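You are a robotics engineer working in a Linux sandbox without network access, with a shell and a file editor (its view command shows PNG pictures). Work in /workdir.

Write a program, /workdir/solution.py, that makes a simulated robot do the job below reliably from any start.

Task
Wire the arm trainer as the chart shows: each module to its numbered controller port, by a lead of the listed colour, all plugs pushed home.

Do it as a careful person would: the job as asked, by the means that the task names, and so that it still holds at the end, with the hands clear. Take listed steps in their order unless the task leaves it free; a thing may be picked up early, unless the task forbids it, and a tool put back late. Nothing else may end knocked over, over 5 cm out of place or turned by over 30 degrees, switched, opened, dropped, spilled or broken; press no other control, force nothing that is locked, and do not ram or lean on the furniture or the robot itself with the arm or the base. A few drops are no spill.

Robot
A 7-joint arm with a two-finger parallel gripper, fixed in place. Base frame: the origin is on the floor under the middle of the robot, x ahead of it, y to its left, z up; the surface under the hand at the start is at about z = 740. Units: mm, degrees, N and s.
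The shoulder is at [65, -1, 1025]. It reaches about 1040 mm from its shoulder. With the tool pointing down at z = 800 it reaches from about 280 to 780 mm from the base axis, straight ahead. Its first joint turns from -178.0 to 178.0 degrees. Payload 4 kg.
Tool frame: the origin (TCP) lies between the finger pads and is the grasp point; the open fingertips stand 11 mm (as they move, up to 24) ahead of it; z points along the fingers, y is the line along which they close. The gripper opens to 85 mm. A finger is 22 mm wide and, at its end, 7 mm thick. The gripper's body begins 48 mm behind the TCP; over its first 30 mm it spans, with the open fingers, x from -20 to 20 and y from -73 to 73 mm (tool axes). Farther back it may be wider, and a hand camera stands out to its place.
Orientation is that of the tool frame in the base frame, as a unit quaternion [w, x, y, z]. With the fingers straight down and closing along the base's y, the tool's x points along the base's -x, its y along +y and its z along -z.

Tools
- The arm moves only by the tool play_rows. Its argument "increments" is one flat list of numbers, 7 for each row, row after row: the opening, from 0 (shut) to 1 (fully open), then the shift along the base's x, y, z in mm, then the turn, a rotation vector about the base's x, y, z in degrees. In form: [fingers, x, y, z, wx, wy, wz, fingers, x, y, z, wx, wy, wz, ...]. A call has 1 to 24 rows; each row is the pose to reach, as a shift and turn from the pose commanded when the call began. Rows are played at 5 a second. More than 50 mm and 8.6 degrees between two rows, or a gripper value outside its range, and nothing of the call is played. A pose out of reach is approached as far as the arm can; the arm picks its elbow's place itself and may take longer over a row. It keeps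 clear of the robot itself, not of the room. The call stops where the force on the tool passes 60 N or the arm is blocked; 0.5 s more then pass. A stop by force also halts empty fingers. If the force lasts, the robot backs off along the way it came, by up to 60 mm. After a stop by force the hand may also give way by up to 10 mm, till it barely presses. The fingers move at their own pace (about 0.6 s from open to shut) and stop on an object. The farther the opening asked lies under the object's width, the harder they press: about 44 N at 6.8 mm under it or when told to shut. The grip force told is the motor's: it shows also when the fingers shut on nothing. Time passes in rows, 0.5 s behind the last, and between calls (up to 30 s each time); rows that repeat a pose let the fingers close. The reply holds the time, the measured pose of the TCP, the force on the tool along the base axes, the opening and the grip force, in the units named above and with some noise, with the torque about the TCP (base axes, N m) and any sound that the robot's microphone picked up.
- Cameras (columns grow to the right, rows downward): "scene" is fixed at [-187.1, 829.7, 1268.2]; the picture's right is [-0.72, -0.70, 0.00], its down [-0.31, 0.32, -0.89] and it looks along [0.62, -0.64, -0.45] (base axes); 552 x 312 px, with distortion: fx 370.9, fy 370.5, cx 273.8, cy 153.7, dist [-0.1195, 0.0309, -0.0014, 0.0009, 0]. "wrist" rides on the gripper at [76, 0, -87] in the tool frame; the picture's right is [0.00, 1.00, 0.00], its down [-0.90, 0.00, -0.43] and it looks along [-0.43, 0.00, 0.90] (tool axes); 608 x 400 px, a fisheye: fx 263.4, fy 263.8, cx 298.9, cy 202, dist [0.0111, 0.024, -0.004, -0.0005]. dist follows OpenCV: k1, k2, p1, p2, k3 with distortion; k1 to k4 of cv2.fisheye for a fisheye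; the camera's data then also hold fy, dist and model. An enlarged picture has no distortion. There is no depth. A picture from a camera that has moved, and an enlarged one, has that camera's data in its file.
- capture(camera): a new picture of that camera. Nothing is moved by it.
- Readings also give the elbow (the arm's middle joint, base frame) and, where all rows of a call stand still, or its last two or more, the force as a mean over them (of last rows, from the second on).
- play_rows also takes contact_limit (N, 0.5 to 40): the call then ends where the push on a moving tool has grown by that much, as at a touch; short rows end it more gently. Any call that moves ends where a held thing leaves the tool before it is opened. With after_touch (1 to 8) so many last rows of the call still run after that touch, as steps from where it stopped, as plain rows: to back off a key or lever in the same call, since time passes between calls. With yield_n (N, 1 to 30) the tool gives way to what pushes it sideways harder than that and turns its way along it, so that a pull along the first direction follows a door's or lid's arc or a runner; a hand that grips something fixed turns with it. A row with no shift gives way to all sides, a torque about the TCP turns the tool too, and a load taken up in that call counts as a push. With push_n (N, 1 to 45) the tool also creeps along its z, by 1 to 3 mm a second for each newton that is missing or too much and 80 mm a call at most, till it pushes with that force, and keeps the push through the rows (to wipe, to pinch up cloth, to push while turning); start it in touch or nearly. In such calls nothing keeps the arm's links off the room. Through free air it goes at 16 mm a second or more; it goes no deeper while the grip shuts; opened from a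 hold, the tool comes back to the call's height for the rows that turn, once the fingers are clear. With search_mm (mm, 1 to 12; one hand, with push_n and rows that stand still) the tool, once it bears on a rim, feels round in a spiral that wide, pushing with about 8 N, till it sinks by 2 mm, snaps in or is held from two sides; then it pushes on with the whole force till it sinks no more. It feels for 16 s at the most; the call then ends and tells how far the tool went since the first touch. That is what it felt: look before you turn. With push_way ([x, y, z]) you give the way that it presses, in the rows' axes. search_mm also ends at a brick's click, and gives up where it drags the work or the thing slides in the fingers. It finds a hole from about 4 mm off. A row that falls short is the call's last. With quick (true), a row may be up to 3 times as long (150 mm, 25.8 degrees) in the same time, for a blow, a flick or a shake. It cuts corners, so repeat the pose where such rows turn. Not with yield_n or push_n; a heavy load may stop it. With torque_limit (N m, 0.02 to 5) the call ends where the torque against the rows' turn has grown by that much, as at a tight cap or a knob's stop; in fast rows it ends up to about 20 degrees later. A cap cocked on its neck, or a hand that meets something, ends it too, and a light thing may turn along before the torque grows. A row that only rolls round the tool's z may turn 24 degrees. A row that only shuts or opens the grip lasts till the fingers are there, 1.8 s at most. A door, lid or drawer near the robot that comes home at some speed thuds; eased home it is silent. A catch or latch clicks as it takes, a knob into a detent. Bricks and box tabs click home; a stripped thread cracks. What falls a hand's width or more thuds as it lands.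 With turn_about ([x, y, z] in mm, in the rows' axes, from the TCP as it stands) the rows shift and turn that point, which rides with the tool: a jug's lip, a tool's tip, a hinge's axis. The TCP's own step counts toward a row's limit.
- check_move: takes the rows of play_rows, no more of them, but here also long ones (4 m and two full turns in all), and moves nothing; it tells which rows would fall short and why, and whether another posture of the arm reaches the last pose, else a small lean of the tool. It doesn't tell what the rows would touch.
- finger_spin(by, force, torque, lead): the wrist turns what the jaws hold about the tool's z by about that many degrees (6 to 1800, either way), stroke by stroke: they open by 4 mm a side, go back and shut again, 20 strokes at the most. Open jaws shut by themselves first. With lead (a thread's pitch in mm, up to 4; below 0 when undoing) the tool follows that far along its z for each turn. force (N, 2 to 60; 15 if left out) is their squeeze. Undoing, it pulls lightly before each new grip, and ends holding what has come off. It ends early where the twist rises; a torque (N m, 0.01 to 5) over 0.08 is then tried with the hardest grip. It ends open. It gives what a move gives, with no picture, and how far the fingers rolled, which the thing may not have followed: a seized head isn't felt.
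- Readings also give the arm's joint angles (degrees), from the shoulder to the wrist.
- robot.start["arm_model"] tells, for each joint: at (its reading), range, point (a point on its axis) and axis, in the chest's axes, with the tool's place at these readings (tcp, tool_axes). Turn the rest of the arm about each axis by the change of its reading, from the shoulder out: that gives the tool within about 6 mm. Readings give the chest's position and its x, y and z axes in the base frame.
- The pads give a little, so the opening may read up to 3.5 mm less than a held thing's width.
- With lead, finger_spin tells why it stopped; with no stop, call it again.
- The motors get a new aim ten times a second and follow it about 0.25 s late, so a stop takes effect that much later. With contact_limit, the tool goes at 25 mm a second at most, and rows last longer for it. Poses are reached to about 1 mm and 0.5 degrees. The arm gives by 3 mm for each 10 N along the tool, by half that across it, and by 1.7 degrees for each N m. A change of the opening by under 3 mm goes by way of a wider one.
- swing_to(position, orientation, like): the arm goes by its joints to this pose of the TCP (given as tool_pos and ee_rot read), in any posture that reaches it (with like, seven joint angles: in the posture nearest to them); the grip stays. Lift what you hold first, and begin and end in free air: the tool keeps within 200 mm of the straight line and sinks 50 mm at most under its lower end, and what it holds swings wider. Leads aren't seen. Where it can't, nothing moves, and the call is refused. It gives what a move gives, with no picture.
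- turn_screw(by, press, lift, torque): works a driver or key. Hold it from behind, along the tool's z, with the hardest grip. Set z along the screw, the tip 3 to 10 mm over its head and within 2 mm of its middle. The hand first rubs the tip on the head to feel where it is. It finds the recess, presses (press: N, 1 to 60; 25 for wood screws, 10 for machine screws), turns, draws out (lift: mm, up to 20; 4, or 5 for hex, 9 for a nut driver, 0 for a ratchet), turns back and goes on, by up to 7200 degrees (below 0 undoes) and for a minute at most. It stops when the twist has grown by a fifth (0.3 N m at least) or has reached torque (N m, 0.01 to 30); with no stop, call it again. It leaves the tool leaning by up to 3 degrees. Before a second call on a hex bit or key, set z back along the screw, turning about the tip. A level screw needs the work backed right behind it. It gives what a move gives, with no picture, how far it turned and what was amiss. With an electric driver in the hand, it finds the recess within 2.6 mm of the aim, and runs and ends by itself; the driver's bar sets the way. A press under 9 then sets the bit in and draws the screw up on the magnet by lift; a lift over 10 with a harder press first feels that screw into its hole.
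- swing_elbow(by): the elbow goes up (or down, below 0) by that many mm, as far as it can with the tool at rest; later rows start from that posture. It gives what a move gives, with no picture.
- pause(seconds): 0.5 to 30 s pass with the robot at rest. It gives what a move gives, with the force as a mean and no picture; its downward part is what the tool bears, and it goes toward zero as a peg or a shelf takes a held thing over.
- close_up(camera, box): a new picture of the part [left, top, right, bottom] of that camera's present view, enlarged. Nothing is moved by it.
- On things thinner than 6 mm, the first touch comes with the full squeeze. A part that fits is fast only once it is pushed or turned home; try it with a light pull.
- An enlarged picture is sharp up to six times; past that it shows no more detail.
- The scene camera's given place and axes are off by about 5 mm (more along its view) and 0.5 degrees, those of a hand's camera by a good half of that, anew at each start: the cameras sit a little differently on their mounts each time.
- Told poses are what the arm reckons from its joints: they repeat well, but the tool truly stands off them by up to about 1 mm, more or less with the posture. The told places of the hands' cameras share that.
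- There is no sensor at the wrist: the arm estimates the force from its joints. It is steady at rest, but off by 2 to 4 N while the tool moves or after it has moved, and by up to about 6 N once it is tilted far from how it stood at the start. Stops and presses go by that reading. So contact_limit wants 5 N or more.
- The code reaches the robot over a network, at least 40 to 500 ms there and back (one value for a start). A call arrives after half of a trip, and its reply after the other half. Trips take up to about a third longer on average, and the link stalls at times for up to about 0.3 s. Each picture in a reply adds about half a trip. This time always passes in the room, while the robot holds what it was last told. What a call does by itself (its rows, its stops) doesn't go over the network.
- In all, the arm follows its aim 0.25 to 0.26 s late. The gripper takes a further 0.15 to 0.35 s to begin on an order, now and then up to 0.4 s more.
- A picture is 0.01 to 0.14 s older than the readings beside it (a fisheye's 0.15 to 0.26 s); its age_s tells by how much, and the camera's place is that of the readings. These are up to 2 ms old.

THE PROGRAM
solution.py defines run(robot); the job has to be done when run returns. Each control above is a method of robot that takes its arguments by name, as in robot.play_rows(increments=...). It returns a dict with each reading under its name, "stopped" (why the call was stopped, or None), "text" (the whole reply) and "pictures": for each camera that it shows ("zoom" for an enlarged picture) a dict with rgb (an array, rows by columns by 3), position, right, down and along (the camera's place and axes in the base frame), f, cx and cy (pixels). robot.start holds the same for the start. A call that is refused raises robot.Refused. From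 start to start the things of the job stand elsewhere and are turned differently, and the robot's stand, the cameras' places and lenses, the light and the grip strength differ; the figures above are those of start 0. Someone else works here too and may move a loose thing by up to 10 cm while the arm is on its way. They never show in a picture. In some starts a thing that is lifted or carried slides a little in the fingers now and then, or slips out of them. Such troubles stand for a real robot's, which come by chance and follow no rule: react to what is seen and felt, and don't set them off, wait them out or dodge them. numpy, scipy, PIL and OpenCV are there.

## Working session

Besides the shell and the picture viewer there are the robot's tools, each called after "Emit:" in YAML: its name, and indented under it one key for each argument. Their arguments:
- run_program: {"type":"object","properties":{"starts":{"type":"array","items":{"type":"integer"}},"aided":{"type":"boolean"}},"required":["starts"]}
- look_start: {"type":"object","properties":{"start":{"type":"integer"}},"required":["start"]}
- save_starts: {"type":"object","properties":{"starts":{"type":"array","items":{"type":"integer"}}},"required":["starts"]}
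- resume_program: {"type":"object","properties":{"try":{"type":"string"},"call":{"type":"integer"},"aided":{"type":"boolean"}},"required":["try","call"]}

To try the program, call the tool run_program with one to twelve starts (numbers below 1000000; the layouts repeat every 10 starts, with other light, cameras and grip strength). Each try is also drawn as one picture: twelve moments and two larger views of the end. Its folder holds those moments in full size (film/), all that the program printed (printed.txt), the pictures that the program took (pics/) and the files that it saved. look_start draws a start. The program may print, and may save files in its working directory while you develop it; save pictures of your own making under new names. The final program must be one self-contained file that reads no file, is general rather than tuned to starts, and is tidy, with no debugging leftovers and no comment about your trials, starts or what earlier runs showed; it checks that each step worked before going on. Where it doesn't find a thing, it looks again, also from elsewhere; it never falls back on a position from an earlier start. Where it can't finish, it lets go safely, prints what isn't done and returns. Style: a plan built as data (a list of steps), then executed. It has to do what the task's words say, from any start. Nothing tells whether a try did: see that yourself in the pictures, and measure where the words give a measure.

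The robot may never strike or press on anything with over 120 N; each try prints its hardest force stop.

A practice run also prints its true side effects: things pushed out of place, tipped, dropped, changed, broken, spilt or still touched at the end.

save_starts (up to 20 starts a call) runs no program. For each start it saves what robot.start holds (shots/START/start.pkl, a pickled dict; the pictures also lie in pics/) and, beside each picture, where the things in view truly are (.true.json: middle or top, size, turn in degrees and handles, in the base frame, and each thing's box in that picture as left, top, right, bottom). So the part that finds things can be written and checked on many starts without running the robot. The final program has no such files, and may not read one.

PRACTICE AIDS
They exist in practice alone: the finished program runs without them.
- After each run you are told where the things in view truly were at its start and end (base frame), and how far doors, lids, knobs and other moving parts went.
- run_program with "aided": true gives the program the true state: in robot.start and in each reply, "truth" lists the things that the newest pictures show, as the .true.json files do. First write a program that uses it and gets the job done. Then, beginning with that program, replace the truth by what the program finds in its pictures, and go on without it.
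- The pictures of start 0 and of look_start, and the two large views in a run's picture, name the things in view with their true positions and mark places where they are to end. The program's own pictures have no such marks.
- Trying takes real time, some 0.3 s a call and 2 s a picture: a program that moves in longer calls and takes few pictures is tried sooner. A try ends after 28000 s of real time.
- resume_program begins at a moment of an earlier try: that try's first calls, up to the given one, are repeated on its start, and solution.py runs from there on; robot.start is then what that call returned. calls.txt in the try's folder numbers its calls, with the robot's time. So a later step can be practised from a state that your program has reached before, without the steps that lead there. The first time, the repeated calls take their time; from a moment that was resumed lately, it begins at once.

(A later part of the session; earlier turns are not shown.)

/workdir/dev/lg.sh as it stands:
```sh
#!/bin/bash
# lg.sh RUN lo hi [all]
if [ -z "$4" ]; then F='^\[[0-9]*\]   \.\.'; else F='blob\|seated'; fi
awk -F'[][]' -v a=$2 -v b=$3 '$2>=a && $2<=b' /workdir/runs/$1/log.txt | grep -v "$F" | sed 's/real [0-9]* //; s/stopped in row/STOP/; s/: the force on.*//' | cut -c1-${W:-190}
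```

View /workdir/v/a.png

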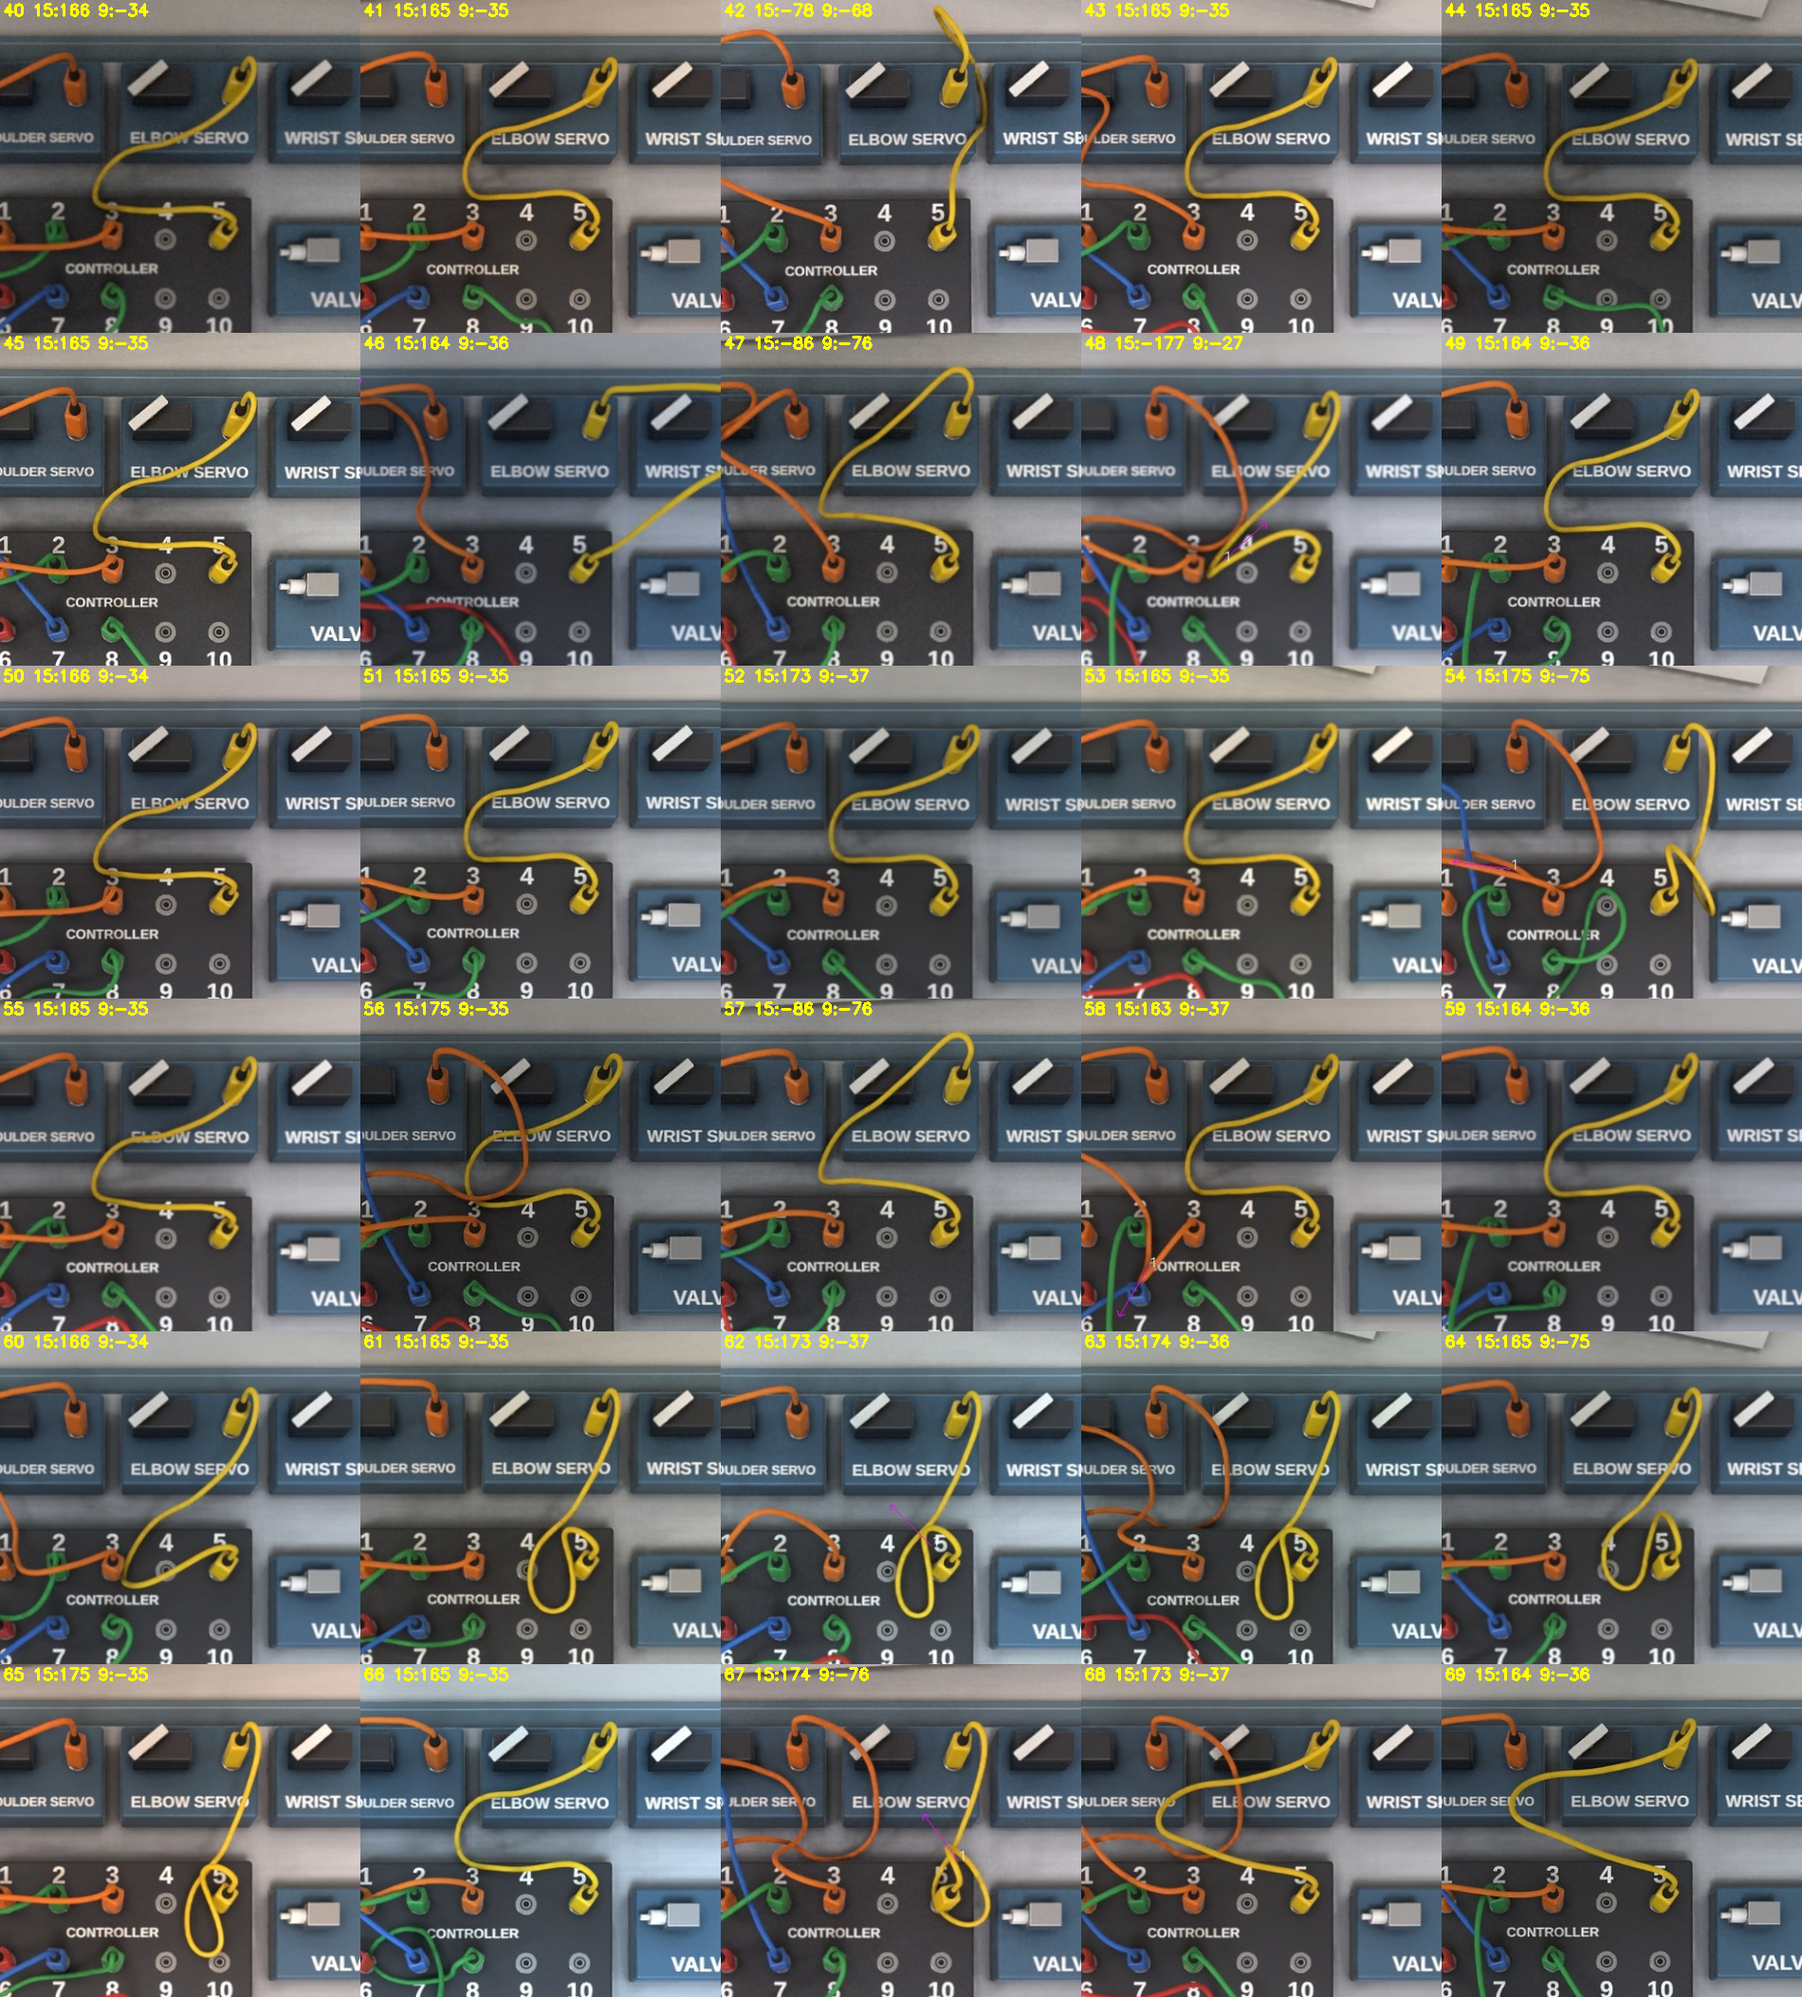

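```bash
cd /workdir; for r in 018_start40 020_start50 024_start60; do echo "=== $r"; sed -n '/def arch_to/,/def depth/p' runs/$r/solution.py; done; echo; sed -n '/def insert/,/def push_home/p' runs/020_start50/solution.py | head -40; for r in 020_start50 025_start70 025_start76 025_start71; do n=$(grep "insert 9 " runs/$r/log.txt | head -1 | sed 's/\[\([0-9]*\)\].*/\1/'); echo == $r; sh dev/lg.sh $r $((n-9)) $((n+3)) all | grep -v "fit near" | cut -c1-130; done
```

```text
=== 018_start40
    def arch_to(self, goal):
        """Takes the held plug to above a pose, all the way so high that its lead stays clear of the others."""
        poses = self.arm.path(self.arm.pose, goal)
        boots = apply(poses @ self.grip, BOOT) - self.tether - PLUG_HEIGHT * UP
        span = norm(boots[:, :2], axis=1)
        leash = np.clip(max(span[0], span[-1] + 15), 170, 205)
        rise = np.sqrt(np.maximum(leash ** 2 - span ** 2, 55 ** 2)) - boots[:, 2]
        self.arm.move(*shifted(poses, np.maximum(rise, 30 - self.clearance(poses))[:, None] * UP))

    def depth(self, hole):
=== 020_start50
    def arch_to(self, goal):
        """Takes the held plug to above a pose, all the way so high that its lead stays clear of the others."""
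        poses = self.arm.path(self.arm.pose, goal)
        boots = apply(poses @ self.grip, BOOT) - self.tether - PLUG_HEIGHT * UP
        span = norm(boots[:, :2], axis=1)
        leash = np.clip(max(span[0], span[-1] + 15), 170, 205)
        rise = np.sqrt(np.maximum(leash ** 2 - span ** 2, 55 ** 2)) - boots[:, 2]
        self.arm.move(*shifted(poses, np.maximum(rise, 30 - self.clearance(poses))[:, None] * UP))

    def depth(self, hole):
=== 024_start60
    def arch_to(self, goal):
        """Takes the held plug to above a pose, all the way so high that its lead stays clear of the others."""
        poses = self.arm.path(self.arm.pose, goal)
        boots = apply(poses @ self.grip, BOOT) - self.tether - PLUG_HEIGHT * UP
        span = norm(boots[:, :2], axis=1)
        leash = np.clip(max(span[0], span[-1] + 15), 170, 205)
        rise = np.sqrt(np.maximum(leash ** 2 - span ** 2, 55 ** 2)) - boots[:, 2]
        poses = shifted(poses, np.maximum(rise, 30 - self.clearance(poses))[:, None] * UP)
        start = self.arm.pose
        try:
            self.arm.move(*poses, contact_limit=15)
        except Trouble:
            passed = norm(place(poses) - place(self.arm.pose), axis=1).argmin()
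            self.arm.move(*poses[:passed][::-1], start)
            raise

    def depth(self, hole):

    def insert(self, socket, side):
        """Pushes the held plug home into a socket, from another side if need be, and lets it go."""
        arm, bench = self.arm, self.bench
        hole, failed = bench.socket(socket), []
        self.travel(self.over(hole, side, 14), 30)
        while not self.seat(socket, side):
            failed.append(side)
            side, cost = self.best_side(socket, self.tether, failed)
            if len(failed) > 2 or cost >= UNFIT:
                raise Trouble("the plug doesn't go in")
            self.lift()
            self.arch_to(self.over(hole, side, 14))
            self.travel(self.over(hole, side, 14), 30)
        bench.seated[socket] = Plug(self.colour, inv(bench.deck) @ standing(hole - PIN * UP, side))
        self.tools[socket] = inv(bench.deck) @ arm.pose
        arm.fingers(AJAR)
        self.grip = None
        arm.feel(-45 * arm.pose[:3, 2], step=5, limit=5)
        self.rise_clear()

    def seat(self, socket, side):
        """Aims the pin at the hole, and round it if it misses, and pushes; tells whether the plug went home."""
        arm, hole = self.arm, self.bench.socket(socket)
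        offsets = [0 * AHEAD, *(2.1 * heading(np.array([180, -120, 60, 120, -60, 0])))]
        blocked = 0         # times in a row that something was in the way
        dbg("insert", socket, SOCKETS[socket], "side", wrap(side - bearing(self.bench.deck[:3, 0])), "cost", self.side_costs(socket, self.grip)[side // 10], "snag", self.snagging(self.over(hole, side, -PIN)[None]))  #D
        for _ in range(9):
            view = self.photo_of_held()
            if blocked and self.sweep_clear(view, hole, side):
                view = self.photo_of_held()
            elif blocked > 1:
                break
            self.check_grip(view, 0.7)
            if not offsets or blocked > 3 or self.burden(self.over(hole, side, -PIN)) >= UNFIT:
                break
            aim = self.sight_hole(view, hole) + euler("Z", side) @ (offsets[0] + 0.5 * AHEAD)
            arm.move(self.over(aim, side, 11), self.over(aim, side, 3.5))
            arm.feel(-15 * UP, step=1.5)
            if 1.7 < self.depth(hole) < 4.5:        # on the hole's rim, from which the pin may slide in
                dbg("rim", self.depth(hole))  #D
== 020_start50
[393] deck [0.92, 0.96, 0.0] -0.00 marks 498
[394]   .. play_rows 18 t 1009.00 p [754.0, 136.2, 840.9] F [-4.1, 1.3, 3.4] o 28.80 q [37, 71, 35, 40, 8, 74, -93]
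[395] pick yellow [296.14, 47.87, -22.88] head -8.08 grasp 16 6.71 0.49 0.00 pitch 2.91
[396]   .. play_rows 4 t 1011.70 p [770.3, 96.3, 794.3] F [-2.6, 2.3, 4.3] o 28.80 q [35, 75, 35, 41, 9, 68, -94]
[397]   .. play_rows 5 t 1013.60 p [770.7, 96.8, 777.4] F [-4.3, 1.4, 5.3] o 28.80 q [34, 76, 35, 41, 8, 67, -94]
[398]   .. play_rows 2 t 1015.30 p [770.6, 96.8, 777.3] F [-4.7, 1.1, 4.7] o 12.00 q [34, 76, 35, 41, 8, 67, -94]
[399] held tip [20.94, -0.38, 46.75] angle 46.90 1.10
[400]   .. play_rows 12 t 1019.60 p [770.7, 97.0, 837.8] F [-1.4, 0.1, 2.2] o 12.00 q [34, 72, 35, 41, 9, 71, -91]
[401]   .. play_rows 14 t 1023.40 p [609.8, 203.3, 975.3] F [1.9, 0.6, 0.3] o 12.00 q [-2, 47, -1, 67, -45, 83, -66]
[402]   .. play_rows 6 t 1025.50 p [609.4, 203.3, 840.9] F [1.7, 2.6, -0.3] o 12.00 q [-3, 57, -2, 73, -47, 71, -54]
[402] insert 9 [76.0, 21.0, 0.0] side -33.90 cost 1.35 snag [0.0]
[403] held tip [21.94, 0.17, 46.03] angle 49.56 1.12
[403] ring [-0.95, 0.06, 0.0] ray [-0.92, -0.12, 0.08]
[404]   .. play_rows 3 t 1028.00 p [609.6, 202.0, 830.3] F [1.2, 1.1, 1.1] o 12.00 q [-4, 59, -3, 73, -48, 72, -52]
[405]   .. play_rows 10 t 1031.20 p [609.3, 202.8, 818.4] F [1.7, 0.5, 2.7] o 12.00 q [-4, 60, -3, 73, -48, 71, -51] STOP 10
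[405] depth 8.42 offset (0.5, 0.0) off [-0.82, -0.05, -8.42]
== 025_start70
[412] deck [0.19, 0.35, 0.0] -0.04 marks 473
[413]   .. play_rows 12 t 932.40 p [763.4, 150.8, 841.3] F [2.0, 2.8, -0.1] o 24.80 q [39, 53, 31, 83, 4, 17, -46]
[414] pick yellow [289.22, 113.17, -22.66] head 28.81 grasp 10 3.69 0.00 2.68 pitch 1.36
[415]   .. play_rows 4 t 934.50 p [802.3, 139.3, 792.2] F [1.3, 1.7, 0.8] o 24.80 q [43, 65, 41, 83, 1, 4, -54]
[416]   .. play_rows 4 t 935.90 p [803.2, 138.9, 776.6] F [1.9, 1.4, 2.2] o 24.80 q [43, 67, 41, 82, 0, 2, -54]
[417]   .. play_rows 2 t 937.40 p [803.1, 138.5, 776.3] F [1.1, 0.5, 1.6] o 12.00 q [43, 67, 41, 82, 1, 3, -54]
[418] held tip [15.54, 1.17, 46.15] angle 41.30 1.07
[419]   .. play_rows 12 t 941.00 p [803.0, 138.6, 836.4] F [0.2, 0.0, 0.6] o 12.00 q [43, 60, 40, 83, 2, 7, -51]
[420]   .. play_rows 10 t 949.30 p [691.4, 176.8, 967.6] F [-0.9, -1.2, 0.4] o 12.00 q [13, 38, 8, 72, -25, 54, -49]
[421]   .. play_rows 8 t 951.50 p [608.3, 205.6, 952.5] F [-1.7, -2.2, 0.2] o 12.00 q [2, 45, 2, 70, -43, 78, -65]
[421] insert 9 [76.0, 21.0, 0.0] side -33.97 cost 0.50 snag [0.0]
[421] way in [0.0, 0.0, 0.0] gap 50.14 50.14 burden 0.00 0.00
[422]   .. play_rows 5 t 953.10 p [607.7, 204.2, 838.0] F [-2.0, 0.7, 0.2] o 12.00 q [0, 54, 1, 76, -46, 66, -54]
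[423] held tip [17.82, 0.7, 44.42] angle 45.50 1.06
[423] ring [-0.71, 1.44, 0.0] ray [-0.49, 0.24, 0.63]
[424]   .. play_rows 3 t 954.90 p [608.1, 204.8, 826.6] F [-0.1, -1.3, -0.4] o 12.00 q [-2, 57, -1, 75, -48, 68, -52]
== 025_start76
[451] deck [0.31, 0.8, 0.0] -0.04 marks 468
[452]   .. play_rows 15 t 1029.70 p [805.3, 88.5, 839.5] F [-2.9, -1.9, -0.7] o 29.20 q [36, 65, 39, 58, 2, 45, -69]
[453] pick yellow [257.61, 67.07, -23.59] head 11.78 grasp 16 13.39 0.00 4.20 pitch 3.65
[454]   .. play_rows 4 t 1031.90 p [836.1, 56.9, 793.7] F [-2.5, -0.8, -0.3] o 29.20 q [32, 72, 39, 52, 2, 44, -69]
[455]   .. play_rows 5 t 1033.60 p [836.4, 56.9, 777.0] F [-2.2, -0.8, 0.6] o 29.20 q [32, 73, 39, 52, 1, 42, -70]
[456]   .. play_rows 2 t 1035.10 p [836.3, 56.9, 777.1] F [-2.2, -1.3, -0.5] o 11.80 q [32, 73, 39, 52, 2, 42, -69]
[457] held tip [16.46, 0.68, 43.87] angle 46.05 1.08
[458]   .. play_rows 12 t 1038.80 p [835.6, 56.5, 837.2] F [-2.9, -2.5, -2.6] o 11.80 q [31, 68, 39, 52, 2, 46, -66]
[459]   .. play_rows 9 t 1046.60 p [751.1, 94.5, 960.3] F [0.2, -2.5, -0.6] o 11.80 q [6, 54, 15, 40, -27, 81, -60]
[460]   .. play_rows 7 t 1048.70 p [689.0, 120.5, 943.7] F [1.4, -2.7, 1.2] o 11.80 q [-8, 61, 3, 43, -46, 94, -67]
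[460] insert 9 [76.0, 21.0, 0.0] side -35.53 cost 5.30 snag [0.0]
[460] way in [-9.19, 7.71, 0.0] gap 9.75 18.34 burden 0.00 0.00
[461]   .. play_rows 5 t 1050.30 p [695.5, 132.7, 836.0] F [0.4, -2.8, -0.2] o 11.80 q [-7, 68, 2, 46, -46, 86, -60]
[462] held tip [17.6, 0.13, 44.53] angle 49.63 1.06
[462] ring [-1.15, 0.2, 0.0] ray [-1.06, -0.17, 0.19]
[463]   .. play_rows 3 t 1052.30 p [688.8, 117.9, 825.2] F [2.1, -2.1, 2.3] o 11.80 q [-10, 70, 1, 46, -47, 86, -58]
== 025_start71
[434] deck [0.81, 0.28, 0.0] -0.04 marks 460
[435]   .. play_rows 12 t 984.70 p [783.6, 144.6, 842.1] F [-2.3, 0.4, 1.1] o 29.20 q [29, 51, 22, 85, -7, 9, -18]
[436] pick yellow [294.65, 123.37, -24.0] head 28.35 grasp 7 8.83 0.00 9.72 pitch 0.00
[437]   .. play_rows 4 t 986.80 p [822.4, 139.8, 791.1] F [0.0, 1.0, 0.2] o 29.20 q [34, 63, 29, 88, -12, -16, -22]
[438]   .. play_rows 5 t 988.40 p [823.2, 140.6, 774.3] F [-2.1, 0.5, 0.1] o 29.20 q [34, 65, 28, 87, -13, -18, -23]
[439]   .. play_rows 2 t 989.80 p [823.1, 140.4, 774.1] F [-1.7, 0.3, 0.7] o 12.00 q [34, 65, 28, 87, -13, -18, -23]
[440] held tip [11.78, 1.68, 47.94] angle 34.61 1.07
[441]   .. play_rows 12 t 993.40 p [823.0, 141.1, 834.2] F [-1.1, -0.1, -1.3] o 12.00 q [34, 58, 29, 88, -11, -12, -21]
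[442]   .. play_rows 11 t 1002.40 p [704.5, 174.3, 977.9] F [0.2, -0.3, -0.3] o 12.00 q [16, 33, 12, 83, -32, 38, -46]
[443]   .. play_rows 9 t 1004.80 p [611.6, 200.9, 963.4] F [0.2, 1.0, -0.9] o 12.00 q [10, 36, 12, 82, -46, 65, -79]
[443] insert 9 [76.0, 21.0, 0.0] side -55.33 cost 0.00 snag [0.0]
[443] way in [0.0, 0.0, 0.0] gap 64.51 64.51 burden 0.00 0.00
[444]   .. play_rows 5 t 1006.40 p [612.1, 201.6, 839.7] F [-1.0, 1.4, 0.1] o 12.00 q [7, 46, 8, 89, -54, 52, -65]
[445] held tip [12.43, 0.34, 48.34] angle 34.92 1.04
[445] ring [-2.51, 0.43, 0.0] ray [-2.51, 0.39, 0.03]
[446]   .. play_rows 3 t 1008.30 p [609.2, 201.1, 830.2] F [-0.1, 1.5, 0.1] o 12.00 q [7, 47, 7, 89, -54, 52, -64]
```

```bash
cd /workdir; grep -n "TROUBLE a move" runs/02[0-5]*/log.txt | cut -c1-130; sh dev/lg.sh 025_start78 371 381 all | grep -v "fit near" | cut -c1-150; echo; sh dev/lg.sh 020_start52 551 560 all | grep -v "fit near" | cut -c1-170; echo; sh dev/lg.sh 020_start52 611 620 all | grep -v "fit near" | cut -c1-170; cd dev; python summ.py '020_start52' | tail -5 | cut -c1-700
```

```text
runs/020_start52/log.txt:1326:[559] TROUBLE a move was stopped: stopped in row 24: the force on the tool passed its limit at 60 N 
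runs/020_start52/log.txt:1513:[619] TROUBLE a move was stopped: stopped in row 8: the force on the tool passed its limit at 60 N (
runs/024_start60/log.txt:899:[351] TROUBLE a move was stopped: stopped in row 7: the arm was blocked (forearm on the robot's body)
runs/024_start60/log.txt:1712:[679] TROUBLE a move was stopped: stopped in row 9: the force on the tool changed by as much as was 
runs/024_start67/log.txt:1287:[494] TROUBLE a move was stopped: stopped in row 1: the arm was blocked (arm near the robot's body);
runs/025_start78/log.txt:992:[379] TROUBLE a move was stopped: stopped in row 5: the held thing left the tool; the commanded pose 
[371]   .. play_rows 21 t 954.40 p [588.5, 230.1, 872.4] F [-3.0, -0.7, -0.1] o 29.10 q [55, 68, 47, 48, -6, 91, -111]
[372] pick orange [50.89, 12.96, 10.01] head -55.64 grasp 12 2.95 0.00 0.87 pitch 0.94
[373]   .. play_rows 4 t 957.00 p [591.2, 187.4, 824.6] F [-2.3, -0.3, -0.4] o 29.10 q [56, 74, 49, 51, -3, 88, -113]
[374]   .. play_rows 4 t 958.70 p [590.2, 187.8, 809.0] F [-0.9, -1.0, 1.4] o 29.10 q [56, 76, 48, 51, -3, 87, -114]
[375]   .. play_rows 2 t 960.40 p [590.2, 187.7, 809.4] F [-1.7, -1.5, 1.8] o 17.70 q [56, 76, 48, 51, -3, 87, -114]
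[375] OPENING 17.70
[376] held tip [13.22, 1.1, 45.56] angle 39.70 0.63
[377]   .. play_rows 12 t 964.80 p [590.6, 188.0, 870.2] F [-1.8, -0.7, -1.2] o 17.70 q [56, 71, 50, 51, -1, 91, -111]
[378]   .. play_rows 8 t 967.30 p [583.3, 188.0, 886.9] F [-1.5, 2.3, -1.3] o 0.00 q [47, 54, 42, 63, -13, 80, -96] STOP 5: the held thing left the to
[379]   .. play_rows 5 t 969.20 p [590.5, 188.7, 870.0] F [-1.8, -1.8, -1.0] o 0.00 q [56, 71, 50, 50, -2, 91, -111]
[379] TROUBLE a move was stopped: STOP 5: the held thing left the tool; the commanded pose is now the measured one
[380]   .. play_rows 2 t 970.90 p [590.4, 188.7, 869.9] F [-2.1, -1.1, -0.2] o 24.70 q [56, 71, 50, 50, -2, 91, -111]
[381]   .. play_rows 19 t 975.60 p [590.3, 188.6, 959.8] F [-2.2, -0.6, -0.6] o 24.70 q [55, 65, 52, 45, 2, 99, -106]

[551] deck [0.47, 0.95, 0.0] -0.00 marks 495
[552]   .. play_rows 11 t 1276.20 p [780.2, 66.1, 841.2] F [-1.8, -1.8, -1.2] o 24.80 q [25, 50, 24, 88, -12, 8, -15]
[553] pick yellow [299.13, 45.27, -23.78] head 31.54 grasp 5 9.51 0.00 9.19 pitch 3.90
[554]   .. play_rows 5 t 1278.60 p [823.0, 59.6, 791.3] F [-3.0, 0.1, -0.2] o 24.80 q [27, 61, 27, 88, -15, -11, -19]
[555]   .. play_rows 5 t 1280.30 p [822.0, 58.9, 775.2] F [-2.1, -1.0, 0.0] o 24.80 q [27, 63, 26, 88, -15, -13, -19]
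[556]   .. play_rows 2 t 1281.70 p [821.9, 59.0, 775.3] F [-2.8, -0.1, -1.4] o 11.80 q [27, 63, 26, 88, -15, -13, -19]
[557] held tip [11.64, -0.18, 47.37] angle 35.44 1.06
[558]   .. play_rows 12 t 1285.60 p [822.0, 59.1, 835.3] F [-2.3, -0.9, -2.0] o 11.80 q [27, 56, 28, 88, -14, -8, -17]
[559]   .. play_rows 24 t 1291.40 p [615.7, 232.5, 885.8] F [-0.6, 0.9, -0.8] o 0.00 q [45, 44, 10, 83, 36, 52, 80] heard: pop, thud STOP 24
[559] TROUBLE a move was stopped: STOP 24
[560]   .. play_rows 2 t 1292.90 p [616.1, 232.2, 885.8] F [-2.4, -0.1, -1.2] o 24.80 q [45, 44, 10, 83, 36, 51, 80]

[611] deck [9.19, 6.61, 0.0] 7.06 marks 493
[612]   .. play_rows 16 t 1414.50 p [889.5, 20.0, 841.8] F [-1.7, -0.2, -0.9] o 24.80 q [-2, 60, 1, 60, -26, 23, 35]
[613] pick yellow [395.96, 47.72, -23.69] head 46.61 grasp 5 25.75 0.00 0.00 pitch 0.27
[613] OVER CABLE 187
[614]   .. play_rows 4 t 1416.70 p [930.7, 28.3, 793.9] F [-0.7, 0.4, -1.5] o 24.80 q [-13, 71, -26, 64, -26, -5, 54]
[615]   .. play_rows 5 t 1418.50 p [930.5, 29.0, 778.9] F [-1.1, 0.3, 1.2] o 24.80 q [-14, 73, -27, 63, -25, -7, 54]
[616]   .. play_rows 2 t 1420.40 p [930.1, 29.0, 777.8] F [-1.7, 0.5, -1.1] o 11.80 q [-14, 73, -28, 63, -24, -7, 54]
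[617] held tip [8.62, 0.33, 49.96] angle 34.70 1.09
[618]   .. play_rows 12 t 1424.00 p [930.6, 28.8, 838.1] F [-1.6, -0.9, -1.8] o 11.80 q [-12, 66, -22, 64, -28, -2, 51]
[618] option [38.0, 21.0, 0.0] spot [279.07, 79.02, -24.0] 54.36 side -174.31 drag 0.00 seating 49.47 51.35
[618] option [195.0, 123.0, 0.0] spot [382.3, 79.29, -24.0] 15.29 side 175.69 drag 0.00 seating 13.90 50.23
[618] lay at [382.3, 79.29, -24.0] head 5.69
[619]   .. play_rows 8 t 1426.80 p [859.6, 216.8, 1080.3] F [-0.6, -0.2, -0.5] o 0.00 q [31, 42, 28, 66, -33, 22, 17] heard: thud STOP 8
[619] TROUBLE a move was stopped: STOP 8
[620]   .. play_rows 2 t 1428.20 p [859.2, 216.4, 1077.3] F [-1.6, 1.1, -0.2] o 25.20 q [30, 42, 27, 67, -33, 21, 17]
  222@480s row2 : P224(275,53,h180)g20 lay(-267,140,h58) put(-393,-59,h-152) P244(-390,-57,h-155)g5 lay(-360,-77,h-167) I10/-17. P271(-361,-97,h-164)g5 I3/-7.
  292@651s row3 : P294(275,124,h-180)g108 lay(-259,148,h58) put(-384,-51,h-152) SWING308 P314(-381,-50,h-161)g5 lay(42,1,h-32) I11/-177xnxnxnxn. P363(39,-1,h-34)g5 I5/-17.
  383@847s row5 : P385(-275,-126,h0)g5 lay(309,84,h-2) I15/173. SWING407 P413(265,72,h10)g16 I9/-37.
  433@965s row10: P435(275,-163,h-180)g28 lay(-389,-130,h-117) put(-268,106,h43) P455(-268,107,h32)g5 lay(300,92,h28) I8/-87. P482(251,58,h3)g16 I16/-47. SWING499
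  503@1139s row4 : P505(275,-54,h180)g20 lay(-274,143,h63) put(-395,-93,h-137) P525(-279,133,h40)g5 lay(376,64,h-2) I17/173. SWING547 P553(299,45,h32)g5 <559 pop, thud st> **559 a move was stopped: stopped in row 24: t** UNSEATED565 P567(44,-6,h24)g5 **572 the yellow plug isn't made out in the fi** put(129,-210,h-15) **574 in letting go something is in the hand's** SWING578 P584(309,-64,h62)g0 lay(362,127,h25) **590 something is in the hand's way** put(375,74,h10) SHORT592 SWING599 **605 the yellow plug isn't where it was** P613(396,48,h47)g5 OVER613 lay(382,79,h6) <619 thud stopped> **619 a move was stopped: stopped in row 8: th** **627 the yellow plug isn't where it was** **635 the yellow 
```

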